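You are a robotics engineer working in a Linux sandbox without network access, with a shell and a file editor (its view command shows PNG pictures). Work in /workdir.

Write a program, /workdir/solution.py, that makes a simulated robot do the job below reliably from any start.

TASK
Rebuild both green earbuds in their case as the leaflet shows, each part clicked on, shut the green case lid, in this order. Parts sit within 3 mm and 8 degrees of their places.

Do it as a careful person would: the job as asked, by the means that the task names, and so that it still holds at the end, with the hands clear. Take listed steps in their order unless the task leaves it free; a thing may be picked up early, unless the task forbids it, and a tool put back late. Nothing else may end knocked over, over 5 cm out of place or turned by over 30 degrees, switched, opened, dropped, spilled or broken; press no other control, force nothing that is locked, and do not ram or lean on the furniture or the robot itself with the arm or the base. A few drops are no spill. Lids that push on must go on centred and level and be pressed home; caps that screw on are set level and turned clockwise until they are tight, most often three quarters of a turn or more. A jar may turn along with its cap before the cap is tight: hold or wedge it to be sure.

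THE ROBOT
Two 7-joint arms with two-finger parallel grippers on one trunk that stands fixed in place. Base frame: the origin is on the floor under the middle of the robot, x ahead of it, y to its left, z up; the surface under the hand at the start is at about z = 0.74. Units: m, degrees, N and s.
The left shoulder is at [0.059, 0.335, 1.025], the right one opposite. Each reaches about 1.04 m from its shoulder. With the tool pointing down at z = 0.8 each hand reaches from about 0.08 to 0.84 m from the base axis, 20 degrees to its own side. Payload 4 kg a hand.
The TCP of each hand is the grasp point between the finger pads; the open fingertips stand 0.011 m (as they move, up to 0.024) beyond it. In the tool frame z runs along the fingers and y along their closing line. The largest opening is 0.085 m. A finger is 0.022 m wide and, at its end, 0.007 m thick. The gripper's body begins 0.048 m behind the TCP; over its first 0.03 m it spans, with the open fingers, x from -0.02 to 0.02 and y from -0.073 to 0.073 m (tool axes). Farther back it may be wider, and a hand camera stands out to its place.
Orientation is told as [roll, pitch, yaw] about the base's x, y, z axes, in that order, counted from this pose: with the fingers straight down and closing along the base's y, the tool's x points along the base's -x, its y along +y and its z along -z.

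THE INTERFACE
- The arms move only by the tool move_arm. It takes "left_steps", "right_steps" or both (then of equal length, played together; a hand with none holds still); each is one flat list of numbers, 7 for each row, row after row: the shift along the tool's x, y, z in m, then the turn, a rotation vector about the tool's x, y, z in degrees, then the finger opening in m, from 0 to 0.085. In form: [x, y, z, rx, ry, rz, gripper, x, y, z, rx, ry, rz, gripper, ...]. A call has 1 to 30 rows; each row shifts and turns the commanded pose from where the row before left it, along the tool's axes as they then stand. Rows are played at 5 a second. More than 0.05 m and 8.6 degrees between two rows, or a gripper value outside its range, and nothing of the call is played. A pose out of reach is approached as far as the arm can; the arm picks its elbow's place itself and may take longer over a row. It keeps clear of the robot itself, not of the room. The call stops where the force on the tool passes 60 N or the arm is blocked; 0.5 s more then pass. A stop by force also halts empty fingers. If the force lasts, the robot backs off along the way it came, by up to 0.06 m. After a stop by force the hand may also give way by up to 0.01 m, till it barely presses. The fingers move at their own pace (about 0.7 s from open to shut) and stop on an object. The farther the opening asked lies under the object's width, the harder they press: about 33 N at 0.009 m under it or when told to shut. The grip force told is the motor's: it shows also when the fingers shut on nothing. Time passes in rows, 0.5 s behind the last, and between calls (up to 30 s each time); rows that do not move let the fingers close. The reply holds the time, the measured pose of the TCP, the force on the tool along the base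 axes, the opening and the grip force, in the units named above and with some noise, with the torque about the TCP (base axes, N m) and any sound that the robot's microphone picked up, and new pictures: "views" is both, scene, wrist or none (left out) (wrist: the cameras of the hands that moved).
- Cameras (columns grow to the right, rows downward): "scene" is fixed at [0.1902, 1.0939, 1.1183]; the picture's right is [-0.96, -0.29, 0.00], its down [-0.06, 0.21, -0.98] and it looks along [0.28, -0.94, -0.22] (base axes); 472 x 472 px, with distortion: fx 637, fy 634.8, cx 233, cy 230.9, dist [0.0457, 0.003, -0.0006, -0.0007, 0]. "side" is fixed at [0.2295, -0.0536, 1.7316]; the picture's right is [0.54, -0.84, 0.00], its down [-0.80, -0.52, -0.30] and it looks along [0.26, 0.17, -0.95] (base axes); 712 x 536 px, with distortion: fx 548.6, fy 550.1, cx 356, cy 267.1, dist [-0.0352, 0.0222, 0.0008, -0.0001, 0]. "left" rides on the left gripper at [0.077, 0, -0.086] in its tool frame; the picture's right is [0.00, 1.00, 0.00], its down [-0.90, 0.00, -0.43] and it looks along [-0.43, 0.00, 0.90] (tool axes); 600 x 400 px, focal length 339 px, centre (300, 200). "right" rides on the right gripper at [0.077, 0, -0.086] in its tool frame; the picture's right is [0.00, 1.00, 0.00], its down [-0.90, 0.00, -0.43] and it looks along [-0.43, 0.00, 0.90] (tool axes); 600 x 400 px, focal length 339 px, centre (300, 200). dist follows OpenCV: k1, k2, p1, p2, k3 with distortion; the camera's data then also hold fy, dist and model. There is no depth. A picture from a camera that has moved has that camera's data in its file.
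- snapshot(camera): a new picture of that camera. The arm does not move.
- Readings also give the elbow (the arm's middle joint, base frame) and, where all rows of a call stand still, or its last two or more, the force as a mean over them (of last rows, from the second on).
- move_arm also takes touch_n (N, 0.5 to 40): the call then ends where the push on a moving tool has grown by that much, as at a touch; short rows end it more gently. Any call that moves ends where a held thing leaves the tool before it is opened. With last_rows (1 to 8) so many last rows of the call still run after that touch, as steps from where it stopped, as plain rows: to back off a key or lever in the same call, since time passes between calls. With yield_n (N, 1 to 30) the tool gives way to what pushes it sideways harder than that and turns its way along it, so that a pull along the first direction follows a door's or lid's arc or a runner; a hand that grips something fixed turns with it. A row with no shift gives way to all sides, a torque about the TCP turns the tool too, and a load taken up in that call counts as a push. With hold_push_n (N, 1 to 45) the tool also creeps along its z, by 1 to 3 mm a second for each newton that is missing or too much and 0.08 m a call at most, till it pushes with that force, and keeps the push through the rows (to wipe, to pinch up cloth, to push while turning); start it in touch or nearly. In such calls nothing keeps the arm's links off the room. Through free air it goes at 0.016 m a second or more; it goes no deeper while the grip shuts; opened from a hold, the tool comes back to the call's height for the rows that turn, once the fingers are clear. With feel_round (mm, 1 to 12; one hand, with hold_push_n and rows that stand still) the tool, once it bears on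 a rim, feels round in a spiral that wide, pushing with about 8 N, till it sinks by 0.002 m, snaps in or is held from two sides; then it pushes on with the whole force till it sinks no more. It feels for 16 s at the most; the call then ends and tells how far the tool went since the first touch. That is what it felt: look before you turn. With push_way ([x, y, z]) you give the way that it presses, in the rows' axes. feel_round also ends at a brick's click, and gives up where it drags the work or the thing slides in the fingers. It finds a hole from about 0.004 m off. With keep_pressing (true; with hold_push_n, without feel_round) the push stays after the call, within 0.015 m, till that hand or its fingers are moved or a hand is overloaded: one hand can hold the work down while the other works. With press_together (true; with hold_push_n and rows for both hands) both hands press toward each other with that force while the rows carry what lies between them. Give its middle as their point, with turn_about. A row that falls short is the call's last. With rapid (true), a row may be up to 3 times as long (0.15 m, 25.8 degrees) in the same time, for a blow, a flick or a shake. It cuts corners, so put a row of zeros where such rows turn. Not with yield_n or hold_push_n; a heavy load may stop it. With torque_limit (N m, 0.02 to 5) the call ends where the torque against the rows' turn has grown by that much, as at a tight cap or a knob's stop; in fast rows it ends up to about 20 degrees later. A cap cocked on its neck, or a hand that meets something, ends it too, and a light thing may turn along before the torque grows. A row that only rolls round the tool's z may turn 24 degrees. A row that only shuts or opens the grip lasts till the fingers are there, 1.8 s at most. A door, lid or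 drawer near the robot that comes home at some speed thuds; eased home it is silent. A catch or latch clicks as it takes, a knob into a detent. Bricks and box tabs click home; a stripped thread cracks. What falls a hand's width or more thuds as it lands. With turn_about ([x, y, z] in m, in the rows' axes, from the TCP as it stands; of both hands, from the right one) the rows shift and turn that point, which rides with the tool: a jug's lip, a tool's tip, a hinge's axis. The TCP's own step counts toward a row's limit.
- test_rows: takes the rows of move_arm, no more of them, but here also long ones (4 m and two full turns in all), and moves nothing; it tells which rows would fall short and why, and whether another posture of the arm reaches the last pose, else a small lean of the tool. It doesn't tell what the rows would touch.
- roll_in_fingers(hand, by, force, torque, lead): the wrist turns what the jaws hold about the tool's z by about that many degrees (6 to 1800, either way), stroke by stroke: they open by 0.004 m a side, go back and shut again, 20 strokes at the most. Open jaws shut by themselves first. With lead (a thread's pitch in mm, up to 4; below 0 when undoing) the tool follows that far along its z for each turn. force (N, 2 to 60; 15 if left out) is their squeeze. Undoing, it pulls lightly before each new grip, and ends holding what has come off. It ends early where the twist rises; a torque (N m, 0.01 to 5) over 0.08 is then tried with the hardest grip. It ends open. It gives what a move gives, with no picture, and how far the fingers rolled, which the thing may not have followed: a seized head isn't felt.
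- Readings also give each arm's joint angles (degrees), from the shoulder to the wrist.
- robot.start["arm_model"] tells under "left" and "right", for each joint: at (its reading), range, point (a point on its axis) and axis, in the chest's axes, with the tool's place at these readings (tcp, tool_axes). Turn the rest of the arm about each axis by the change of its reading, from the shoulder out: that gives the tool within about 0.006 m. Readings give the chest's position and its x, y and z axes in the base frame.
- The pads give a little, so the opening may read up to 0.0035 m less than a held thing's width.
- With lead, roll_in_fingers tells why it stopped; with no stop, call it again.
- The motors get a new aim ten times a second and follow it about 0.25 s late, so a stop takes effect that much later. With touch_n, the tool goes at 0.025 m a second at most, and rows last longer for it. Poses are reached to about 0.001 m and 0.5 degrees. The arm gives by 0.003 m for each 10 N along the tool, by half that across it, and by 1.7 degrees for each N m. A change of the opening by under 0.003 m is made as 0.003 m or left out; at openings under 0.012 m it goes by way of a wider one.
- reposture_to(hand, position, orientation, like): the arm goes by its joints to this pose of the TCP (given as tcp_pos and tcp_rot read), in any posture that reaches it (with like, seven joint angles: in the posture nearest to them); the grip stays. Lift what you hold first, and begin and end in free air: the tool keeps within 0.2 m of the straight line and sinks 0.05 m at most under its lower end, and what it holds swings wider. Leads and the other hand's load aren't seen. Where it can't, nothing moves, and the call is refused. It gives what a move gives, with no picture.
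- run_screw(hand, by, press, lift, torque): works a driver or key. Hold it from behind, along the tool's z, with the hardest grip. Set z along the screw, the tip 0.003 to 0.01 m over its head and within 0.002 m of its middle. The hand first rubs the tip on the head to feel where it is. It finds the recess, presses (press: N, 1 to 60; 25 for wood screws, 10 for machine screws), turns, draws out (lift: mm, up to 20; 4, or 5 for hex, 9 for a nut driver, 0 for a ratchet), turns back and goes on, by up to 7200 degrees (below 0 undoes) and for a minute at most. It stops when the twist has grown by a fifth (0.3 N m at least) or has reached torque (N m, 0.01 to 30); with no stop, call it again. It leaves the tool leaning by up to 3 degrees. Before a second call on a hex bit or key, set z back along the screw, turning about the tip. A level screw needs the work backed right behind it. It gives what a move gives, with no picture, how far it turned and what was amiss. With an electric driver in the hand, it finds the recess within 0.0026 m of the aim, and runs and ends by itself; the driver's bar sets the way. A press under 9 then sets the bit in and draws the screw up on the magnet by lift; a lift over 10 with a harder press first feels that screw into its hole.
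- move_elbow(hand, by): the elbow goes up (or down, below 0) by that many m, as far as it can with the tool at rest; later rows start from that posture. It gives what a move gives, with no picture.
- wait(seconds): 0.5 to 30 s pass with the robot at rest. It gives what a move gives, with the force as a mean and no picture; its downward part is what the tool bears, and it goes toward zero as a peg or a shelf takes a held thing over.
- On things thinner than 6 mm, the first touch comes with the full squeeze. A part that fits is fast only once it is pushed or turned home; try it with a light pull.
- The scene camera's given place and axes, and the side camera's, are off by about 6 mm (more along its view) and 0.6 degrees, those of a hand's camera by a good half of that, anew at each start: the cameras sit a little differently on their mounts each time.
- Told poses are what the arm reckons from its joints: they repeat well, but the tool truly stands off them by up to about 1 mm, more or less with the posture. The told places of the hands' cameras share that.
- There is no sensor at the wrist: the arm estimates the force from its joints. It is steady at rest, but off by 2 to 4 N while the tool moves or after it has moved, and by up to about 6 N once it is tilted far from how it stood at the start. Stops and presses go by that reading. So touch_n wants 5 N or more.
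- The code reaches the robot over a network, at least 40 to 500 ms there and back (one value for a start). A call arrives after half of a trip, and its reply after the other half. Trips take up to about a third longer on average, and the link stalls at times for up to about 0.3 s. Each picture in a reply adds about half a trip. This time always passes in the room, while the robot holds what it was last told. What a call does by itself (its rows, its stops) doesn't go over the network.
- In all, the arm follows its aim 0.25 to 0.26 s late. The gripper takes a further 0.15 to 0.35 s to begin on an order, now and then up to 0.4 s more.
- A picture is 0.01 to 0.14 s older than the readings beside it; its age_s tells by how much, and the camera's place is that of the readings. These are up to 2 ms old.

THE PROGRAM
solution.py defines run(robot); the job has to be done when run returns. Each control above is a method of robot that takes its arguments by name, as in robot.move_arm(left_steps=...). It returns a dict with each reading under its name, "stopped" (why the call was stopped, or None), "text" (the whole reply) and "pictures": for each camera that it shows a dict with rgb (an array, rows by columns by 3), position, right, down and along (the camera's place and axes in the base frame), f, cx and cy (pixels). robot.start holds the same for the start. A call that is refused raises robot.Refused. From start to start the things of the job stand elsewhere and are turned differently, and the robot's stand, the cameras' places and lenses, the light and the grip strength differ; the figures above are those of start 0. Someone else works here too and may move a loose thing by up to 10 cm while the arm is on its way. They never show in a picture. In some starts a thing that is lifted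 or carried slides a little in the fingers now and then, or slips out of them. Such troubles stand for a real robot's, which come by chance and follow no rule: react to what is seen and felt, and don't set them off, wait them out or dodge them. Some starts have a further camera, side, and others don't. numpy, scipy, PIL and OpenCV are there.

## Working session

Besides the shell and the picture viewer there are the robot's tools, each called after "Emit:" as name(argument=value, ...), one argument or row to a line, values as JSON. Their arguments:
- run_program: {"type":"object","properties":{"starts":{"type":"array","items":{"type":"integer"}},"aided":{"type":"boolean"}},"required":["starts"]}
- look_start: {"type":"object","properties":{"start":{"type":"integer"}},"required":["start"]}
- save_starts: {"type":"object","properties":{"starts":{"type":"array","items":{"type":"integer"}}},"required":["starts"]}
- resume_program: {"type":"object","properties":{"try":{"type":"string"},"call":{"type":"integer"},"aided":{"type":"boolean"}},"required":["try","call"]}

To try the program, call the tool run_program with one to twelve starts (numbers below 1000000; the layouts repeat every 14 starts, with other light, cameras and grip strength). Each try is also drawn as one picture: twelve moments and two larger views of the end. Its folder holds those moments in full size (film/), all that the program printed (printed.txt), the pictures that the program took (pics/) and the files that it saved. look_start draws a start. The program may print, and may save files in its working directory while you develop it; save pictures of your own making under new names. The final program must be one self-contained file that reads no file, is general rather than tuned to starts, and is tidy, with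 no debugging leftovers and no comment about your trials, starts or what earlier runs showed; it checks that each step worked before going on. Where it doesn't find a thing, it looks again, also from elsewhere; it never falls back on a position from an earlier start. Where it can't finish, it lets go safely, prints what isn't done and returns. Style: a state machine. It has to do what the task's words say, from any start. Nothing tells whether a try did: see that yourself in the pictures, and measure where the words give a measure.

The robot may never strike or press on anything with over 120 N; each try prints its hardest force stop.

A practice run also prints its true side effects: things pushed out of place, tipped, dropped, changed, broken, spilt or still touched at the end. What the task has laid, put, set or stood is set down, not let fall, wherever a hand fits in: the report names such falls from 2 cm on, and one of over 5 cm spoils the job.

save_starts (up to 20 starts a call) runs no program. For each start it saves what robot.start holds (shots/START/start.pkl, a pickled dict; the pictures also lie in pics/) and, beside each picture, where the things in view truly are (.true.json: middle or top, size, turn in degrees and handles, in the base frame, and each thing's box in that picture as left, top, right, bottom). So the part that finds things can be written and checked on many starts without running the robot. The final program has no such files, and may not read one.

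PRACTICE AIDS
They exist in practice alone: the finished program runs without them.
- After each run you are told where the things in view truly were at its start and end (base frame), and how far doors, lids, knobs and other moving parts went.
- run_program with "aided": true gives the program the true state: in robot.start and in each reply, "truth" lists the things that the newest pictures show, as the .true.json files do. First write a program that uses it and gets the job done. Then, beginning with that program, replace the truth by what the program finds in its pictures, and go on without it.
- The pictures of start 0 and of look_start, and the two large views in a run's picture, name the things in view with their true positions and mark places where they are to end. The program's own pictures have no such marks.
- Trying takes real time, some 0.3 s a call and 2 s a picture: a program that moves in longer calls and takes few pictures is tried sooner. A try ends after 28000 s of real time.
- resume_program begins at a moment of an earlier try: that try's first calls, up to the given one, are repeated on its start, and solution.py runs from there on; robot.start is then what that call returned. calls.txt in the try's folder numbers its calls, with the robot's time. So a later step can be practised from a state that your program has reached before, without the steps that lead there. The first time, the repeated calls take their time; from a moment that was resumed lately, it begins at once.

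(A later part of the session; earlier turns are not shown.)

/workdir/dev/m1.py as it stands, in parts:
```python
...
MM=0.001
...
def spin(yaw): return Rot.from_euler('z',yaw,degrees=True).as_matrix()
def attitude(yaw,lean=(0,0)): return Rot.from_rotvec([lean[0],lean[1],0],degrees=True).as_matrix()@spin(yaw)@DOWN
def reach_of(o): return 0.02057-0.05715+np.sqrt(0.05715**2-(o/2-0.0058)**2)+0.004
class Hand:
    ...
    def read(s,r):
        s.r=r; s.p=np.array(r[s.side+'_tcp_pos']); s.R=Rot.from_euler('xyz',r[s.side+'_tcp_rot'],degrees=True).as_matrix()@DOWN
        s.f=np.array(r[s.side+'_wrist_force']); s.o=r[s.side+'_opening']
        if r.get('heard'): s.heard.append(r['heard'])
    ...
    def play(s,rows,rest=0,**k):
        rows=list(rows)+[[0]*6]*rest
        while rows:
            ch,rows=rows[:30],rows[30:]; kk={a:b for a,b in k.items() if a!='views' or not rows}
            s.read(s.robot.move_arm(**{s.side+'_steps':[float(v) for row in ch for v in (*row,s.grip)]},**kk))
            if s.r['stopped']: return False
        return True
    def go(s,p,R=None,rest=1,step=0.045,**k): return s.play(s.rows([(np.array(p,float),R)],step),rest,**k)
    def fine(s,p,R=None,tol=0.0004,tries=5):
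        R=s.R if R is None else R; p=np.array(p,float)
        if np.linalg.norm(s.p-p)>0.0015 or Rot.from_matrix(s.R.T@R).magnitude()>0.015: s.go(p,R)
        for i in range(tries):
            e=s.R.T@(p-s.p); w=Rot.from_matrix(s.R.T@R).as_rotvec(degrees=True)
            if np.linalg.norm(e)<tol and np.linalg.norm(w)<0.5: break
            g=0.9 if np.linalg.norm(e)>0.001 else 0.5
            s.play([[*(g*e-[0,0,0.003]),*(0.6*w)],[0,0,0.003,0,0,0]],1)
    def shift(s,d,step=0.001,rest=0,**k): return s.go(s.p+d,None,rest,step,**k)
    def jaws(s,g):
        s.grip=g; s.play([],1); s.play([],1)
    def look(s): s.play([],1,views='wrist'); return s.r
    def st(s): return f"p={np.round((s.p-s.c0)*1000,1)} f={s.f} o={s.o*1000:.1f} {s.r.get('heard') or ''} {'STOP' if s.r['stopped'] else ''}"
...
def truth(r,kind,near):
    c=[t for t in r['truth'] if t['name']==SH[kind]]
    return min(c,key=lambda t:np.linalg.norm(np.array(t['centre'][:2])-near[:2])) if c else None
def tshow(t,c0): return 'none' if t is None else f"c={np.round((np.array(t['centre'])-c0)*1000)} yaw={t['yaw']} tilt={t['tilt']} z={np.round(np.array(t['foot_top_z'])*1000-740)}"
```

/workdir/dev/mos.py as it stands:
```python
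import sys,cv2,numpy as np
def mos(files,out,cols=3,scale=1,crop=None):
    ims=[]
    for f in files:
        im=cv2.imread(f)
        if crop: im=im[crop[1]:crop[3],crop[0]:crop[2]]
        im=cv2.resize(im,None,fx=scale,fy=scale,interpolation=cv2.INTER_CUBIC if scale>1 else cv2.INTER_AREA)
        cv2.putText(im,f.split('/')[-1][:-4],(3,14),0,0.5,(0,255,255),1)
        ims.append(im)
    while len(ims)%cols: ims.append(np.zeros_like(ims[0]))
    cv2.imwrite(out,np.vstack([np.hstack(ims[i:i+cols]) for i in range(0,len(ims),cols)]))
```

```bash
cd /workdir; cat > dev/e4.py <<'E'
def run(robot):
    log=open('log.txt','w',buffering=1)
    def P(*a): print(*a,file=log)
    c0=np.array([0.558,0.08,0.74])
    L,Rr=Hand(robot,'left'),Hand(robot,'right'); L.c0=Rr.c0=c0
    Rr.go([0.35,Rr.sign*0.45,1.0]); H=L; H.read(Rr.r)
    g=lambda: f"{H.o*1000:.1f}/{H.r['left_grip_force']:.0f}N/z{(H.p[2]-z)*1000:.1f}/f{H.f[2]:.0f}"
    p=c0+[-0.034,0.112,0.011]; R=attitude(0); H.grip=0.008
    H.go([*p[:2],0.82],R); H.fine(p+[0,0,0.028],R); H.shift([0,0,-0.012],touch_n=6); H.play([],1); z=H.p[2]; P('top',H.st())
    H.shift([0,0,0.004])
    for ov in (4,2.5,2,1.5,1,0.6):
        H.jaws(0.022); H.fine([*p[:2],z-ov*MM],R,0.0003); z1=H.p[2]; out=[]
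        for cmd in (13,10):
            H.grip=cmd*MM; H.play([],2); out.append(g())
        P('overlap',round((z-z1)*1000,1),*out)
    H.jaws(0.022); H.shift([0,0,0.03],0.01)
    near=c0+[-0.054,0.061,0]; kind='board'
    for ends,op,cmd,push,pitch in ((0,13,4.5,5,0),(0,13,4.5,10,0),(0,13,3,15,0),(1,28,19,6,0),(1,28,18,12,0),(0,13,4.5,0,-20),(0,13,4.5,8,-20),(1,28,19,5,-20)):
        H.grip=op*MM; H.go([*near[:2],0.82]); t=truth(H.look(),kind,near); near=p=np.array(t['centre']); yaw=t['yaw']+180+90*ends
        foot=t['foot_top_z'][0]; tip=reach_of(op*MM); R=attitude(yaw)@Rot.from_euler('y',pitch,degrees=True).as_matrix()
        low=R@[0.011*np.sign(-R[2,0])*(pitch!=0),0,tip]; q=np.array([*p[:2],foot])-low
        H.go([*p[:2],0.82],R); H.fine(q+[0,0,0.003],R)
        H.shift([0,0,-0.012],touch_n=6); H.play([],1); z=H.p[2]
        if push: H.play([[*(H.R.T@[0,0,-push/1850]),0,0,0]],2)
        H.grip=cmd*MM; out=[g()]
        for i in range(2): H.play([],1); out.append(g())
        H.look()
        H.shift([0,0,0.012+push/1850],0.004); t=truth(H.look(),kind,H.p); P(ends,cmd,push,pitch,f'{(z-q[2])*1000:.1f}',*out,g(),tshow(t,H.p+low))
        if t['foot_top_z'][0]>0.749: H.shift([0,0,-0.02],touch_n=6)
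        H.jaws(op*MM)
E
cat dev/m1.py dev/e4.py > solution.py
```

```text
(no output)
```

Emit:
run_program(
  starts=[4],
  aided=true,
)

```text
start 4: the program ran to its end; ended at 309 s after 189 calls; force stops 0; side effects: none; picture: runs/015_start4/film.png
truly, at the start (base frame, m): earbud body middle [0.661, -0.15, 0.742], turned 86.0 degrees; earbud body middle [0.457, -0.092, 0.746], turned -18.0 degrees; stick battery middle [0.594, 0.142, 0.746], turned -105.0 degrees; stem board middle [0.504, 0.141, 0.745], turned -70.0 degrees; stem lid middle [0.568, 0.235, 0.747], turned -111.0 degrees; earbud speaker middle [0.624, 0.139, 0.747], turned 4.0 degrees; earbud dome middle [0.495, 0.099, 0.751], turned 70.0 degrees; soft ear tip middle [0.455, 0.054, 0.748], turned -99.0 degrees; stick battery middle [0.539, 0.018, 0.748], turned -64.0 degrees; stem board middle [0.519, -0.024, 0.747], turned -102.0 degrees; stem lid middle [0.581, -0.043, 0.747], turned -99.0 degrees; earbud speaker middle [0.423, 0.051, 0.743], turned 140.0 degrees; earbud dome middle [0.47, 0.015, 0.751], turned 121.0 degrees; soft ear tip middle [0.419, 0.102, 0.744], turned -80.0 degrees; green case lid middle [0.611, 0.08, 0.777], turned to 106.0 degrees (shut 0.0, open 106.0); purple wide plug middle [0.531, -0.268, 0.744], turned -90.0 degrees
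truly, at the end (base frame, m): earbud body middle [0.661, -0.15, 0.742], turned 86.0 degrees; earbud body middle [0.457, -0.092, 0.746], turned -18.0 degrees; stick battery middle [0.594, 0.142, 0.746], turned -105.0 degrees; stem board middle [0.507, 0.141, 0.745], turned -72.0 degrees; stem lid middle [0.568, 0.235, 0.747], turned -111.0 degrees; earbud speaker middle [0.624, 0.139, 0.747], turned 4.0 degrees; earbud dome middle [0.495, 0.099, 0.751], turned 70.0 degrees; soft ear tip middle [0.455, 0.054, 0.748], turned -99.0 degrees; stick battery middle [0.539, 0.018, 0.748], turned -64.0 degrees; stem board middle [0.519, -0.024, 0.747], turned -102.0 degrees; stem lid middle [0.581, -0.043, 0.747], turned -99.0 degrees; earbud speaker middle [0.423, 0.051, 0.743], turned 140.0 degrees; earbud dome middle [0.47, 0.015, 0.751], turned 121.0 degrees; soft ear tip middle [0.419, 0.102, 0.744], turned -80.0 degrees; green case lid middle [0.611, 0.08, 0.777], turned to 106.0 degrees (shut 0.0, open 106.0); green earbud case middle [0.558, 0.08, 0.748], turned -90.0 degrees
truly, parts that move: green case lid turns from 0 (shut) to 106 (open) degrees: 106 at the start, 106 to 106 on the way, 106 at the end
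```

```bash
cd /workdir; cat runs/015_start4/log.txt | tr -s ' '; python3 -c "
import sys,glob; sys.path.insert(0,'dev')
from mos import mos
f=sorted(glob.glob('runs/015_start4/pics/*left.png')); print(len(f))
mos([f[i] for i in (2,3,5,6,11,12,17,18) if i<len(f)],'v/a.png',4,4,(250,180,350,280))"
```

```text
top p=[-33.5 111.9 35.4] f=[0.4 0. 0.6] o=8.7 
overlap 4.2 14.7/8N/z-4.2/f0 14.7/24N/z-4.2/f-0
overlap 2.7 14.7/8N/z-1.9/f2 14.7/24N/z-1.9/f4
overlap 1.8 14.7/9N/z-1.9/f1 14.7/24N/z-1.9/f1
overlap 1.4 14.7/8N/z-1.5/f-1 14.4/24N/z-1.5/f-1
overlap 1.2 14.4/9N/z-1.2/f0 14.4/20N/z-1.2/f0
overlap 0.5 13.2/0N/z-0.6/f0 9.9/0N/z-0.2/f2
0 4.5 5 0 -0.3 13.2/0N/z-0.1/f6 2.7/1N/z1.4/f7 2.4/2N/z1.4/f7 4.5/0N/z12.0/f0 c=[ 1. 0. -11.] yaw=-70.0 tilt=0 z=[4. 6.]
0 4.5 10 0 0.1 12.9/1N/z-0.1/f10 0.3/3N/z0.9/f13 0.3/3N/z0.9/f13 3.6/0N/z9.6/f-1 c=[ 1. -1. -9.] yaw=-70.0 tilt=0 z=[4. 6.]
0 3 15 0 -0.1 12.9/1N/z-0.2/f16 0.0/7N/z0.6/f16 0.0/7N/z0.6/f16 2.1/0N/z9.1/f-0 c=[ 1. 1. -8.] yaw=-70.0 tilt=0 z=[4. 6.]
1 19 6 0 -0.2 27.9/0N/z-0.1/f6 19.5/1N/z1.4/f10 19.5/0N/z1.5/f9 19.2/0N/z11.4/f-1 c=[ -0. -1. -10.] yaw=-70.0 tilt=0 z=[4. 6.]
1 18 12 0 -0.3 28.8/2N/z-0.1/f12 18.0/4N/z1.6/f15 18.0/3N/z1.6/f15 16.8/0N/z10.3/f-0 c=[ 1. -1. -9.] yaw=-70.0 tilt=0 z=[4. 6.]
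0 4.5 0 -20 -0.1 12.9/0N/z0.0/f2 6.0/7N/z0.0/f1 6.0/8N/z0.0/f1 6.0/8N/z11.4/f1 c=[0. 1. 3.] yaw=-70.0 tilt=6 z=[16. 19.]
0 4.5 8 -20 -0.1 12.9/0N/z-0.1/f9 6.0/8N/z0.0/f8 6.0/7N/z0.0/f8 6.0/8N/z11.9/f1 c=[-0. 1. 1.] yaw=-72.0 tilt=5 z=[16. 18.]
1 19 5 -20 0.0 27.9/1N/z-0.1/f7 20.7/8N/z0.1/f7 20.7/8N/z0.1/f7 20.7/8N/z12.1/f-0 c=[-2. -0. 2.] yaw=-71.0 tilt=5 z=[16. 20.]
25
```

View /workdir/v/a.png

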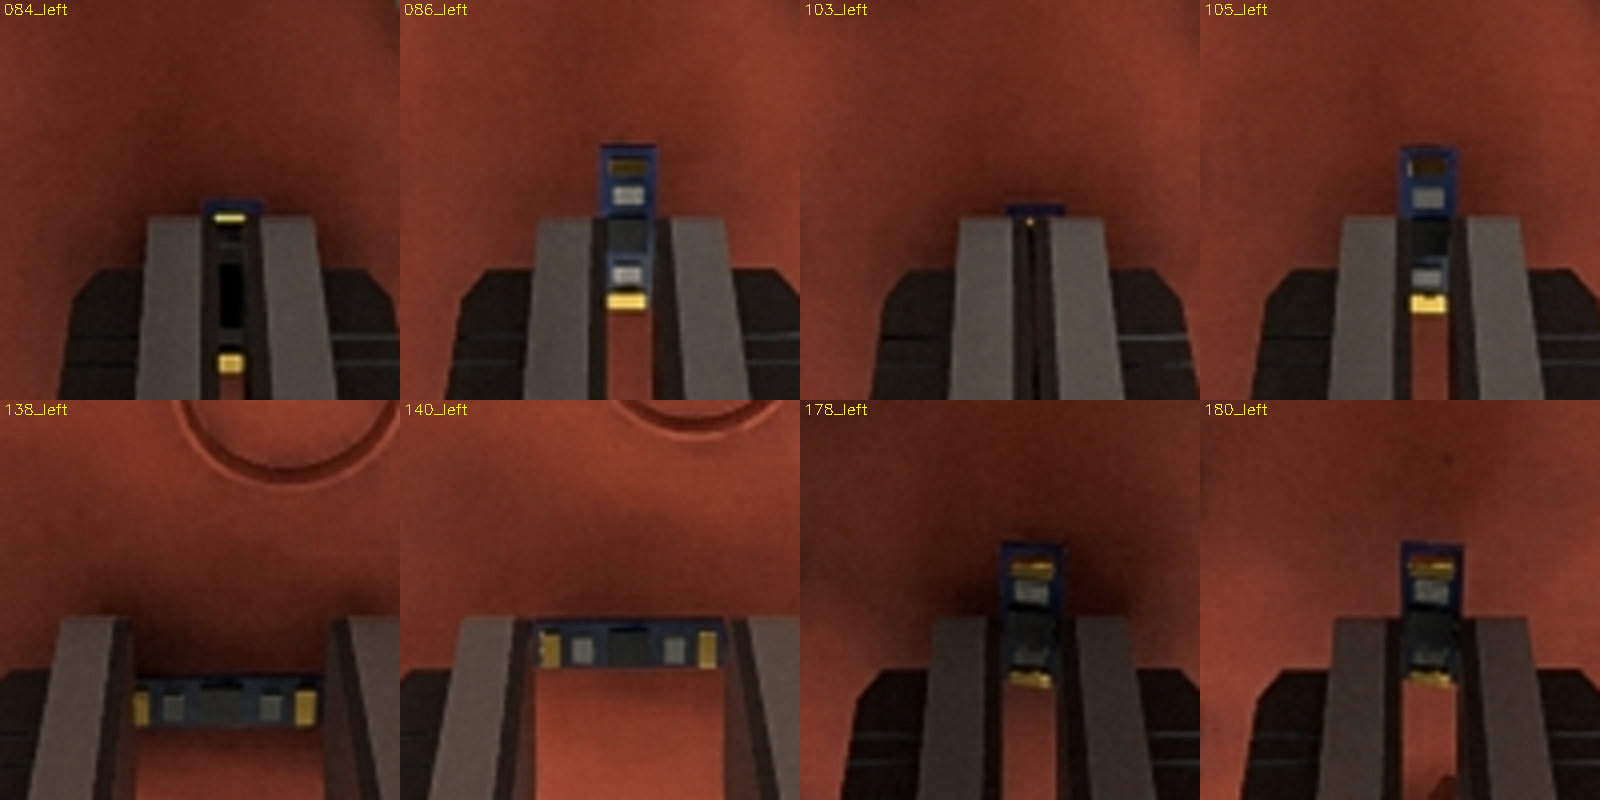

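```bash
cd /workdir; cat > dev/e1.py <<'E'
PICK={4:dict(body=(-101,-172),batt=(36,62),board=(-54,61),slid=(10,155),spk=(-135,-29),dome=(-63,19),tip=(-139,22)),
      12:dict(body=(63,-104),batt=(-36,62),board=(-73,26),slid=(19,127),spk=(-184,-4),dome=(-54,-70),tip=(-74,-131)),
      8:dict(body=(-75,-59),batt=(-67,39),board=(-39,59),slid=(29,-153),spk=(-154,-224),dome=(37,154),tip=(44,92))}
#        width, open, lift of tips, seat x, grip cmd, release, pitch
SPEC=dict(body=(9.5,20,0.7,11,6.5,19,0),batt=(6,13,1,11,4.7,14,0),board=(6,13,0,11,4.7,14,-12),slid=(10,18,0.7,11,6.5,22,0),spk=(12,22,1.5,-11.3,9,20,0),dome=(18,28,1,-11.3,15,25,0),tip=(12,22,1,-11.3,9,22,0))
def run(robot):
    log=open('log.txt','w',buffering=1)
    def P(*a): print(*a,file=log)
    lid=[t for t in robot.start['truth'] if t['name']=='green case lid'][0]
    c0=np.array([lid['pivot'][0]-0.03,lid['pivot'][1],0.74]); lay=4 if c0[1]>0.05 else 12 if c0[1]>-0.05 else 8
    L,Rr=Hand(robot,'left'),Hand(robot,'right'); L.c0=Rr.c0=c0
    if lay==8: L,Rr=Rr,L
    Rr.go([0.35,Rr.sign*0.45,1.0]); H=L; H.read(Rr.r)
    def push(top,tag):
        H.heard=[]; out=[]
        for i in range(20):
            if H.heard or H.f[2]>top: break
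            H.play([[*(H.R.T@[0,0,-0.002]),0,0,0]],2); out.append(f'{(H.p[2]-0.74-0.0246)*1000:.1f}/{H.f[2]:.0f}')
        P(tag,*out,H.st())
    for kind,(w,op,lift,sx,cmd,rel,pitch) in SPEC.items():
        near=c0+[*np.array(PICK[lay][kind])*MM,0]; T=Rot.from_euler('y',pitch,degrees=True).as_matrix(); low=np.array([0.011*(pitch!=0),0,reach_of(w*MM)])
        H.grip=op*MM; H.go([*H.p[:2],0.86]); H.go(near+[0,0,0.12],attitude(0)); t=truth(H.look(),kind,near); P(kind,tshow(t,c0),'call',H.r['time'])
        p=np.array(t['centre']); yaw=t['yaw']+180
        if kind=='body': p[:2]+=spin(yaw)[:2,0]*0.009
        if kind in('spk','dome','tip'): yaw=0
        if kind in('batt','board','slid') and lay==8: yaw+=180
        p[2]=t['foot_top_z'][0]; R=attitude(yaw)@T; q=p-R@low
        H.go([*q[:2],0.86],R); H.go(q+[0,0,0.018],R); H.fine(q+[0,0,0.003],R)
        H.shift([0,0,-0.012],touch_n=6); H.play([],2); z=H.p[2]; P(' touch',round((z-q[2])*1000,1))
        if lift: H.fine([*q[:2],z+lift*MM+reach_of(w*MM)-reach_of(op*MM)],R,0.0003)
        H.jaws(cmd*MM); P(' grip',round((H.p[2]-z)*1000,1),H.o,H.r[H.side+'_grip_force'])
        H.go([*H.p[:2],0.82]); t=truth(H.look(),kind,H.p); P(' held',tshow(t,H.p+H.R@low),'o',H.o,H.r[H.side+'_grip_force'])
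        if t['centre'][2]<0.77: continue
        H.go([*H.p[:2],0.85]); s=c0+[sx*MM,0.0135,0]; R=attitude(0)@T; q=s-R@low
        H.go([q[0]-0.01,q[1],0.85],R); top={'tip':0.028,'dome':0.022}.get(kind,0.016)
        H.fine(q+[0,0,top+lift*MM+0.002],R); H.look()
        H.shift([0,0,-0.022],touch_n=5); H.play([],2); P(' contact',np.round((H.p-q)*1000,1))
        push(6 if kind in('body','batt','board','spk') else 14,' hold')
        P(' pressed',tshow(truth(H.look(),kind,s),c0))
        H.play([[*(H.R.T@[0,0,max(H.f[2]-2,0)/1850]),0,0,0]],1); H.jaws(rel*MM); H.go([*H.p[:2],0.80],step=0.01)
        t=truth(H.look(),kind,s); P(' left',tshow(t,c0),H.heard)
        if kind!='body':
            H.jaws(0.0); H.fine([*s[:2],t['foot_top_z'][1]+0.0246+0.003],attitude(0)); H.shift([0,0,-0.012],touch_n=5); H.play([],2); P(' press',H.st())
            push(36 if kind=='dome' else 20,' push')
            H.go([*s[:2],0.80],step=0.01); H.jaws(0.03); P(' left',tshow(truth(H.look(),kind,s),c0),H.heard)
E
cat dev/m1.py dev/e1.py > solution.py
```

```text
(no output)
```

Emit:
run_program(
  starts=[4,8],
  aided=true,
)

```text
start 4: the program ran to its end; ended at 517 s after 331 calls; force stops 0; side effects: none; picture: runs/016_start4/film.png
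truly, at the start (base frame, m): earbud body middle [0.661, -0.15, 0.742], turned 86.0 degrees; earbud body middle [0.457, -0.092, 0.746], turned -18.0 degrees; stick battery middle [0.594, 0.142, 0.746], turned -105.0 degrees; stem board middle [0.504, 0.141, 0.745], turned -70.0 degrees; stem lid middle [0.568, 0.235, 0.747], turned -111.0 degrees; earbud speaker middle [0.624, 0.139, 0.747], turned 4.0 degrees; earbud dome middle [0.495, 0.099, 0.751], turned 70.0 degrees; soft ear tip middle [0.455, 0.054, 0.748], turned -99.0 degrees; stick battery middle [0.539, 0.018, 0.748], turned -64.0 degrees; stem board middle [0.519, -0.024, 0.747], turned -102.0 degrees; stem lid middle [0.581, -0.043, 0.747], turned -99.0 degrees; earbud speaker middle [0.423, 0.051, 0.743], turned 140.0 degrees; earbud dome middle [0.47, 0.015, 0.751], turned 121.0 degrees; soft ear tip middle [0.419, 0.102, 0.744], turned -80.0 degrees; green case lid middle [0.611, 0.08, 0.777], turned to 106.0 degrees (shut 0.0, open 106.0); purple wide plug middle [0.531, -0.268, 0.744], turned -90.0 degrees
truly, at the end (base frame, m): earbud body middle [0.661, -0.15, 0.742], turned 86.0 degrees; earbud body middle [0.559, 0.093, 0.751], turned -179.0 degrees; stick battery middle [0.569, 0.094, 0.753], turned -178.0 degrees; stem board middle [0.569, 0.094, 0.756], turned -179.0 degrees; stem lid middle [0.569, 0.094, 0.756], turned -180.0 degrees; earbud speaker middle [0.624, 0.139, 0.747], turned 4.0 degrees; earbud dome middle [0.547, 0.093, 0.761], turned 74.0 degrees; soft ear tip middle [0.455, 0.054, 0.748], turned -99.0 degrees; stick battery middle [0.539, 0.018, 0.748], turned -64.0 degrees; stem board middle [0.519, -0.024, 0.747], turned -102.0 degrees; stem lid middle [0.581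, -0.043, 0.747], turned -99.0 degrees; earbud speaker middle [0.547, 0.093, 0.755], turned 141.0 degrees; earbud dome middle [0.47, 0.015, 0.751], turned 121.0 degrees; soft ear tip middle [0.37, 0.018, 0.744], turned -90.0 degrees; green case lid middle [0.611, 0.08, 0.777], turned to 105.4 degrees (shut 0.0, open 106.0); green earbud case middle [0.558, 0.08, 0.748], turned -90.0 degrees
truly, parts that move: green case lid turns from 0 (shut) to 106 (open) degrees: 106 at the start, 105.1 to 106 on the way, 105.4 at the end

start 8: the program ran to its end; ended at 439 s after 356 calls; force stops 0; side effects: none; picture: runs/016_start8/film.png
truly, at the start (base frame, m): earbud body middle [0.483, -0.179, 0.746], turned -30.0 degrees; earbud body middle [0.375, 0.013, 0.742], turned -54.0 degrees; stick battery middle [0.491, -0.081, 0.746], turned -69.0 degrees; stem board middle [0.519, -0.061, 0.745], turned -81.0 degrees; stem lid middle [0.554, -0.038, 0.748], turned -69.0 degrees; earbud speaker middle [0.36, 0.101, 0.743], turned 106.0 degrees; earbud dome middle [0.652, -0.198, 0.747], turned -170.0 degrees; soft ear tip middle [0.602, -0.028, 0.748], turned 118.0 degrees; stick battery middle [0.602, -0.226, 0.746], turned -57.0 degrees; stem board middle [0.537, -0.196, 0.747], turned -80.0 degrees; stem lid middle [0.587, -0.273, 0.747], turned -81.0 degrees; earbud speaker middle [0.404, -0.344, 0.743], turned 94.0 degrees; earbud dome middle [0.595, 0.034, 0.751], turned 25.0 degrees; soft ear tip middle [0.492, 0.005, 0.748], turned 27.0 degrees; green case lid middle [0.611, -0.12, 0.777], turned to 106.0 degrees (shut 0.0, open 106.0); green earbud case middle [0.558, -0.12, 0.748], turned -90.0 degrees
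truly, at the end (base frame, m): earbud body middle [0.56, -0.107, 0.751], turned 179.0 degrees; earbud body middle [0.375, 0.013, 0.742], turned -54.0 degrees; stick battery middle [0.569, -0.107, 0.753], turned -1.0 degrees; stem board middle [0.569, -0.107, 0.756], turned 0.0 degrees; stem lid middle [0.554, -0.038, 0.748], turned -69.0 degrees; earbud speaker middle [0.36, 0.101, 0.743], turned 106.0 degrees; earbud dome middle [0.652, -0.198, 0.747], turned -170.0 degrees; soft ear tip middle [0.547, -0.106, 0.767], turned 108.0 degrees; stick battery middle [0.602, -0.226, 0.746], turned -57.0 degrees; stem board middle [0.537, -0.196, 0.747], turned -80.0 degrees; stem lid middle [0.574, -0.107, 0.757], turned 0.0 degrees; earbud speaker middle [0.547, -0.106, 0.756], turned 95.0 degrees; earbud dome middle [0.547, -0.106, 0.761], turned 27.0 degrees; soft ear tip middle [0.492, 0.005, 0.748], turned 27.0 degrees; green case lid middle [0.612, -0.12, 0.777], turned to 106.0 degrees (shut 0.0, open 106.0); green earbud case middle [0.558, -0.12, 0.748], turned -91.0 degrees
truly, parts that move: green case lid turns from 0 (shut) to 106 (open) degrees: 106 at the start, 103.7 to 106 on the way, 106 at the end
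```

```bash
cd /workdir; cat runs/016_start{4,8}/log.txt | tr -s ' ' | sed 's/\. / /g;s/\.\]/]/g'
```

```text
body c=[-101 -172 6] yaw=-18.0 tilt=0 z=[4 9] call 8.7
 touch -0.2
 grip 0.3 0.0096 13.6
 held c=[ 9 -3 3] yaw=-18.0 tilt=0 z=[55 61] o 0.0096 13.8
 contact [-0.2 0.6 11.6]
 hold 11.5/4 11.3/7 p=[11 13.9 35.9] f=[-0.6 0.2 7.1] o=9.6 
 pressed c=[ 2 14 14] yaw=180.0 tilt=0 z=[11 16]
 left c=[ 2 14 11] yaw=-180.0 tilt=0 z=[ 9 14] []
batt c=[36 62 6] yaw=-105.0 tilt=0 z=[4 8] call 65.0
 touch -0.0
 grip 0.3 0.006 6.4
 held c=[-0 -0 3] yaw=-105.0 tilt=1 z=[56 60] o 0.006 6.5
 contact [ 0.6 0.2 12.5]
 hold 12.3/4 12.2/7 p=[12 13.5 36.8] f=[-0.9 0.2 7.1] o=6.0 
 pressed c=[12 13 15] yaw=180.0 tilt=2 z=[13 17]
 left c=[11 13 14] yaw=180.0 tilt=0 z=[12 16] []
 press p=[11.6 13 38.5] f=[0.6 0.2 1.3] o=0.0 
 push 13.5/4 13.3/6 13.6/9 13.5/15 13.5/16 13.6/19 13.6/24 p=[12 12.7 38.2] f=[-4.2 3 23.6] o=0.0 
 left c=[11 13 13] yaw=-180.0 tilt=0 z=[11 15] []
board c=[-54 61 5] yaw=-70.0 tilt=0 z=[4 6] call 147.1
 touch -0.1
 grip 0.1 0.006 7.5
 held c=[-0 -0 2] yaw=-70.0 tilt=0 z=[54 56] o 0.006 6.9
 contact [ 0.3 -0.4 14.1]
 hold 15.6/3 15.4/6 15.4/9 p=[17.9 12.9 40 ] f=[ 1.1 -0.4 8.8] o=6.0 
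 pressed c=[12 13 15] yaw=179.0 tilt=1 z=[14 16]
 left c=[12 13 16] yaw=178.0 tilt=0 z=[15 17] []
 press p=[11.5 13.2 40.5] f=[1.4 0 1 ] o=0.0 
 push 15.6/3 15.4/6 15.3/8 15.1/12 15.0/15 14.8/18 14.4/21 p=[12.3 12.7 39 ] f=[-4.2 2.6 21.1] o=0.0 
 left c=[11 14 16] yaw=179.0 tilt=0 z=[15 17] []
slid c=[ 10 155 7] yaw=-111.0 tilt=0 z=[4 9] call 227.4
 touch -0.4
 grip 0.8 0.0096 12.9
 held c=[ 0 -1 3] yaw=-111.0 tilt=2 z=[55 61] o 0.0096 13.1
 contact [ 0.4 -0.2 12.3]
 hold 12.1/3 11.9/6 11.6/10 11.4/11 11.3/17 p=[12.1 12.5 35.9] f=[-2.7 2.6 16.6] o=9.6 
 pressed c=[11 13 15] yaw=180.0 tilt=1 z=[13 18]
 left c=[11 14 16] yaw=-179.0 tilt=0 z=[13 18] []
 press p=[11.4 13.4 42.1] f=[ 1.1 -0.2 1.8] o=0.0 
 push 17.3/4 17.0/8 16.8/12 16.7/11 16.6/16 16.4/18 16.2/22 p=[12.1 12.4 40.8] f=[-1.9 1.7 22.5] o=0.0 
 left c=[10 14 16] yaw=-180.0 tilt=0 z=[13 18] []
spk c=[-135 -29 3] yaw=140.0 tilt=0 z=[0 6] call 316.6
 touch -0.3
 grip 2.0 0.0123 16.1
 held c=[ 0 -0 2] yaw=141.0 tilt=2 z=[55 61] o 0.0123 16.1
 contact [ 0.1 -0.4 13.6]
 hold 13.5/4 13.4/6 p=[-10.7 12.9 38 ] f=[0.1 0.6 6.5] o=12.3 
 pressed c=[-10 13 16] yaw=141.0 tilt=2 z=[13 19]
 left c=[-10 13 16] yaw=141.0 tilt=0 z=[13 19] []
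 press p=[-10.7 12.9 41.8] f=[ 0.2 -0.4 2.3] o=0.0 
 push 16.6/4 16.4/8 16.1/11 16.1/14 15.9/17 15.8/20 15.7/23 p=[-10.8 11.9 40.3] f=[-5.9 2.4 23.2] o=0.0 
 left c=[-10 14 15] yaw=141.0 tilt=0 z=[12 18] []
dome c=[-63 19 11] yaw=70.0 tilt=0 z=[ 4 17] call 400.5
 touch -0.5
 grip 1.4 0.0177 8.0
 held c=[-0 1 9] yaw=70.0 tilt=14 z=[56 74] o 0.0177 8.1
 contact [ 0.5 -0.3 12.6]
 hold 12.0/3 11.8/4 11.6/8 11.3/11 11.0/14 11.0/17 p=[-10.5 12.9 35.6] f=[-3.4 0.8 17.1] o=17.7 
 pressed c=[-11 13 21] yaw=72.0 tilt=6 z=[13 29]
 left c=[-11 13 21] yaw=74.0 tilt=0 z=[14 27] []
 press p=[-11.7 13.1 50.7] f=[ 1.1 -0.3 -0.6] o=0.0 
 push 25.9/4 25.6/8 25.4/18 25.3/12 25.5/20 25.4/16 25.3/18 25.3/30 25.4/34 25.3/28 25.3/33 24.9/46 p=[-8.4 12.4 49.5] f=[-5.7 3.2 46.2] o=0.0 
 left c=[-11 13 21] yaw=74.0 tilt=0 z=[14 27] []
tip c=[-139 22 4] yaw=-80.0 tilt=0 z=[0 8] call 495.1
 touch -0.5
 grip 1.5 0.0099 0.1
 held c=[ 36 -49 -48] yaw=-99.0 tilt=0 z=[ 4 12] o 0.0099 0.1
body c=[-75 -59 6] yaw=-30.0 tilt=0 z=[4 9] call 7.5
 touch -0.6
 grip 0.8 0.0095 10.5
 held c=[ 7 -5 3] yaw=-30.0 tilt=0 z=[55 60] o 0.0095 9.3
 contact [ 0.1 -0.2 11.2]
 hold 11.0/4 10.9/8 p=[11.4 13.5 35.5] f=[-2.6 -2.4 7.6] o=9.5 
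 pressed c=[ 2 13 13] yaw=180.0 tilt=0 z=[11 16]
 left c=[ 2 14 11] yaw=-179.0 tilt=0 z=[ 9 14] []
batt c=[-67 39 6] yaw=-69.0 tilt=0 z=[4 8] call 60.4
 touch -0.2
 grip 1.0 0.0059 3.7
 held c=[ 0 -0 2] yaw=-69.0 tilt=3 z=[55 59] o 0.0059 3.3
 contact [ 0.1 0.2 12.7]
 hold 12.5/6 12.3/10 p=[11.5 13.8 36.9] f=[-1.6 -1.5 9.7] o=5.9 
 pressed c=[11 14 14] yaw=0.0 tilt=3 z=[12 16]
 left c=[11 13 14] yaw=0.0 tilt=0 z=[12 16] []
 press p=[11.4 13.7 38.4] f=[ 0.2 -1 1.4] o=0.0 
 push 13.5/3 13.6/7 13.5/6 13.5/12 13.4/15 13.4/20 p=[12.2 14.1 38 ] f=[-3.7 -3 20.2] o=0.0 
 left c=[11 14 13] yaw=0.0 tilt=0 z=[11 15] []
board c=[-39 59 5] yaw=-81.0 tilt=0 z=[4 6] call 119.8
 touch -0.2
 grip 0.0 0.0059 3.8
 held c=[-0 -0 2] yaw=-81.0 tilt=0 z=[54 56] o 0.0059 4.5
 contact [-0.5 -0.1 14.3]
 hold 15.6/4 15.4/8 p=[17.6 13.7 40 ] f=[-0.5 -1.2 8.5] o=5.9 
 pressed c=[12 14 15] yaw=0.0 tilt=1 z=[14 16]
 left c=[11 14 16] yaw=0.0 tilt=0 z=[15 17] []
 press p=[11.6 14.1 40.5] f=[-0.2 -0.4 1.2] o=0.0 
 push 15.7/4 15.4/7 15.2/9 15.1/12 14.9/14 14.7/19 14.5/21 p=[12.9 14.8 39.1] f=[-2.9 -2.3 20.7] o=0.0 
 left c=[11 14 16] yaw=0.0 tilt=0 z=[15 17] []
slid c=[ 29 -153 7] yaw=-81.0 tilt=0 z=[4 9] call 177.2
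 touch -0.4
 grip 1.0 0.0101 8.6
 held c=[ 0 -2 3] yaw=-81.0 tilt=6 z=[55 62] o 0.0101 8.8
 contact [-0.4 -0.5 15.4]
 hold 14.9/3 14.5/5 13.8/7 11.8/7 11.3/11 11.1/13 11.0/15 p=[11.8 14.1 35.6] f=[-2.3 -0.6 15.3] o=9.5 
 pressed c=[14 14 17] yaw=0.0 tilt=11 z=[12 22]
 left c=[13 14 17] yaw=0.0 tilt=11 z=[12 23] []
 press p=[11.6 13.8 45.8] f=[-0.8 -1 1.9] o=0.0 
 push 20.8/4 20.4/7 20.2/9 20.0/12 19.8/15 19.7/18 19.5/21 p=[12.2 14.4 44.1] f=[-4.3 -2.2 21 ] o=0.0 
 left c=[12 13 18] yaw=1.0 tilt=11 z=[12 23] []
spk c=[-154 -224 3] yaw=94.0 tilt=0 z=[0 6] call 252.3
 touch -0.8
 grip 1.2 0.0124 10.6
 held c=[-0 -0 3] yaw=95.0 tilt=1 z=[56 62] o 0.0124 10.7
 contact [ 0 0.2 13.5]
 hold 13.4/4 13.3/7 p=[-11.1 13.8 37.9] f=[-0.9 0.1 7 ] o=12.4 
 pressed c=[-11 13 17] yaw=95.0 tilt=1 z=[13 20]
 left c=[-11 13 16] yaw=95.0 tilt=0 z=[13 19] []
 press p=[-11.1 14.5 41.3] f=[-0.1 -1.2 2.1] o=0.0 
 push 16.4/5 16.2/8 16.0/11 15.9/15 15.9/16 15.7/20 16.4/21 p=[-10.1 14.9 41 ] f=[-3.5 -3 21.3] o=0.0 
 left c=[-11 13 15] yaw=96.0 tilt=0 z=[12 18] []
dome c=[ 37 154 11] yaw=25.0 tilt=0 z=[ 4 17] call 316.2
 touch -0.8
 grip 1.7 0.018 6.6
 held c=[ 0 -1 8] yaw=25.0 tilt=11 z=[54 72] o 0.018 7.1
 contact [ 0 0 12.1]
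 hold 11.8/4 11.2/8 11.2/10 11.1/13 11.0/17 p=[-11.2 13.7 35.6] f=[-2.4 -1.5 16.6] o=18.0 
 pressed c=[-11 13 21] yaw=27.0 tilt=3 z=[14 28]
 left c=[-11 13 21] yaw=27.0 tilt=0 z=[14 27] []
 press p=[-10.9 14.2 50.6] f=[-0.3 -0.7 2.1] o=0.0 
 push 25.7/4 25.3/8 25.0/11 24.9/11 25.2/16 p=[-8.8 15.5 49.8] f=[-1.4 -0.3 16.5] o=0.0 pop, snap 
 left c=[-11 14 21] yaw=26.0 tilt=0 z=[14 27] ['pop, snap']
tip c=[44 92 8] yaw=118.0 tilt=0 z=[ 4 12] call 379.6
 touch -0.8
 grip 1.7 0.0092 8.0
 held c=[-0 0 3] yaw=117.0 tilt=0 z=[53 61] o 0.0088 7.8
 contact [ 0.9 0.5 24.9]
 hold 24.5/4 23.4/6 21.1/6 20.9/8 20.2/10 19.9/12 19.5/15 p=[-9.7 14.6 44.1] f=[-1.2 -0.7 15.4] o=12.1 
 pressed c=[-11 14 27] yaw=108.0 tilt=2 z=[23 32]
 left c=[-11 14 28] yaw=108.0 tilt=0 z=[24 32] []
 press p=[-10.8 13.8 56 ] f=[ 0.2 -0.6 1.1] o=0.0 
 push 31.0/3 30.5/7 29.6/9 p=[-10.5 14 54.2] f=[-0.7 -0.8 9.1] o=0.0 snap 
 left c=[-11 14 27] yaw=108.0 tilt=0 z=[23 31] ['snap']
```

```bash
cd /workdir; python3 - <<'E'
s=open('dev/e1.py').read()
s=s.replace("H.heard=[]; out=[]","out=[str(H.heard)]")
s=s.replace("        H.shift([0,0,-0.022],touch_n=5)","        H.heard=[]; H.shift([0,0,-0.022],touch_n=5)")
s=s.replace("        if t['centre'][2]<0.77: continue\n","        if t['centre'][2]<0.77: continue\n        off=(H.R@T.T).T@(np.array(t['centre'])-H.p-H.R@low); dx=0 if kind=='body' else -off[0]\n")
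s=s.replace("q=s-R@low\n","q=s-R@low-[dx,0,0]\n")
s=s.replace("        if kind!='body':\n","        if not H.heard:\n")
s=s.replace("H.jaws(0.0); H.fine([*s","H.jaws(0.0); s=s-[0.009*(kind=='body'),0,0]; H.fine([*s")
s=s.replace("push(36 if kind=='dome' else 20,' push')","push(24,' push')")
s=s.replace("tip=(12,22,1,-11.3,9,22,0)","tip=(12,22,0,-11.3,9.5,22,0)")
s+='''    H.jaws(0.0); H.go([*H.p[:2],0.86]); D=0.023; H.heard=[]
    def at(th,gap=0): 
        a=np.radians(th); return c0+[0.030-0.048*np.cos(a)+(D+gap)*np.sin(a)+0.011,0,0.013+0.048*np.sin(a)+(D+gap)*np.cos(a)+0.0246]
    q=at(106,0.014); H.go([*q[:2],0.86],attitude(0)); H.go(q)
    for th in (106,90,75,60,45,30,20,10,5):
        H.go(at(th),step=0.004,touch_n=12); l=[t for t in H.look()['truth'] if t['name']=='green case lid']; P(th,H.st(),l and l[0]['now'],H.heard)
    H.shift([0,0,-0.02],touch_n=6); H.play([],2); push(12,'lid'); H.go([*H.p[:2],0.86],step=0.01); H.look()
'''
open('dev/e1.py','w').write(s)
E
cat dev/m1.py dev/e1.py > solution.py
```

```text
(no output)
```

Emit:
run_program(
  starts=[4,8],
  aided=true,
)

```text
start 4: the program ran to its end; ended at 541 s after 346 calls; force stops 0; side effects: none; picture: runs/017_start4/film.png
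truly, at the start (base frame, m): earbud body middle [0.661, -0.15, 0.742], turned 86.0 degrees; earbud body middle [0.457, -0.092, 0.746], turned -18.0 degrees; stick battery middle [0.594, 0.142, 0.746], turned -105.0 degrees; stem board middle [0.504, 0.141, 0.745], turned -70.0 degrees; stem lid middle [0.568, 0.235, 0.747], turned -111.0 degrees; earbud speaker middle [0.624, 0.139, 0.747], turned 4.0 degrees; earbud dome middle [0.495, 0.099, 0.751], turned 70.0 degrees; soft ear tip middle [0.455, 0.054, 0.748], turned -99.0 degrees; stick battery middle [0.539, 0.018, 0.748], turned -64.0 degrees; stem board middle [0.519, -0.024, 0.747], turned -102.0 degrees; stem lid middle [0.581, -0.043, 0.747], turned -99.0 degrees; earbud speaker middle [0.423, 0.051, 0.743], turned 140.0 degrees; earbud dome middle [0.47, 0.015, 0.751], turned 121.0 degrees; soft ear tip middle [0.419, 0.102, 0.744], turned -80.0 degrees; green case lid middle [0.611, 0.08, 0.777], turned to 106.0 degrees (shut 0.0, open 106.0); purple wide plug middle [0.531, -0.268, 0.744], turned -90.0 degrees
truly, at the end (base frame, m): earbud body middle [0.661, -0.15, 0.742], turned 86.0 degrees; earbud body middle [0.56, 0.094, 0.751], turned 180.0 degrees; stick battery middle [0.594, 0.142, 0.746], turned -105.0 degrees; stem board middle [0.57, 0.094, 0.756], turned -180.0 degrees; stem lid middle [0.569, 0.094, 0.756], turned -179.0 degrees; earbud speaker middle [0.624, 0.139, 0.747], turned 4.0 degrees; earbud dome middle [0.547, 0.094, 0.761], turned 71.0 degrees; soft ear tip middle [0.455, 0.054, 0.748], turned -99.0 degrees; stick battery middle [0.539, 0.018, 0.748], turned -64.0 degrees; stem board middle [0.519, -0.024, 0.747], turned -102.0 degrees; stem lid middle [0.581, -0.043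, 0.747], turned -99.0 degrees; earbud speaker middle [0.547, 0.094, 0.755], turned 145.0 degrees; earbud dome middle [0.47, 0.015, 0.751], turned 121.0 degrees; soft ear tip middle [0.547, 0.094, 0.767], turned -74.0 degrees; green case lid middle [0.558, 0.08, 0.768], turned to -0.0 degrees (shut 0.0, open 106.0); green earbud case middle [0.558, 0.08, 0.748], turned -90.0 degrees
truly, parts that move: green case lid turns from 0 (shut) to 106 (open) degrees: 106 at the start, -0 to 106 on the way, -0 at the end

start 8: the program ran to its end; ended at 452 s after 365 calls; force stops 0; side effects: none; picture: runs/017_start8/film.png
truly, at the start (base frame, m): earbud body middle [0.483, -0.179, 0.746], turned -30.0 degrees; earbud body middle [0.375, 0.013, 0.742], turned -54.0 degrees; stick battery middle [0.491, -0.081, 0.746], turned -69.0 degrees; stem board middle [0.519, -0.061, 0.745], turned -81.0 degrees; stem lid middle [0.554, -0.038, 0.748], turned -69.0 degrees; earbud speaker middle [0.36, 0.101, 0.743], turned 106.0 degrees; earbud dome middle [0.652, -0.198, 0.747], turned -170.0 degrees; soft ear tip middle [0.602, -0.028, 0.748], turned 118.0 degrees; stick battery middle [0.602, -0.226, 0.746], turned -57.0 degrees; stem board middle [0.537, -0.196, 0.747], turned -80.0 degrees; stem lid middle [0.587, -0.273, 0.747], turned -81.0 degrees; earbud speaker middle [0.404, -0.344, 0.743], turned 94.0 degrees; earbud dome middle [0.595, 0.034, 0.751], turned 25.0 degrees; soft ear tip middle [0.492, 0.005, 0.748], turned 27.0 degrees; green case lid middle [0.611, -0.12, 0.777], turned to 106.0 degrees (shut 0.0, open 106.0); green earbud case middle [0.558, -0.12, 0.748], turned -90.0 degrees
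truly, at the end (base frame, m): earbud body middle [0.56, -0.107, 0.751], turned 180.0 degrees; earbud body middle [0.375, 0.013, 0.742], turned -54.0 degrees; stick battery middle [0.57, -0.107, 0.753], turned 0.0 degrees; stem board middle [0.57, -0.107, 0.756], turned 0.0 degrees; stem lid middle [0.554, -0.038, 0.748], turned -69.0 degrees; earbud speaker middle [0.36, 0.101, 0.743], turned 106.0 degrees; earbud dome middle [0.652, -0.198, 0.747], turned -170.0 degrees; soft ear tip middle [0.547, -0.106, 0.767], turned 109.0 degrees; stick battery middle [0.602, -0.226, 0.746], turned -57.0 degrees; stem board middle [0.537, -0.196, 0.747], turned -80.0 degrees; stem lid middle [0.569, -0.107, 0.756], turned -1.0 degrees; earbud speaker middle [0.547, -0.106, 0.754], turned 94.0 degrees; earbud dome middle [0.547, -0.106, 0.761], turned 25.0 degrees; soft ear tip middle [0.492, 0.005, 0.748], turned 27.0 degrees; green case lid middle [0.559, -0.12, 0.768], turned to -0.0 degrees (shut 0.0, open 106.0); green earbud case middle [0.559, -0.12, 0.748], turned -90.0 degrees
truly, parts that move: green case lid turns from 0 (shut) to 106 (open) degrees: 106 at the start, -0 to 106 on the way, -0 at the end
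```

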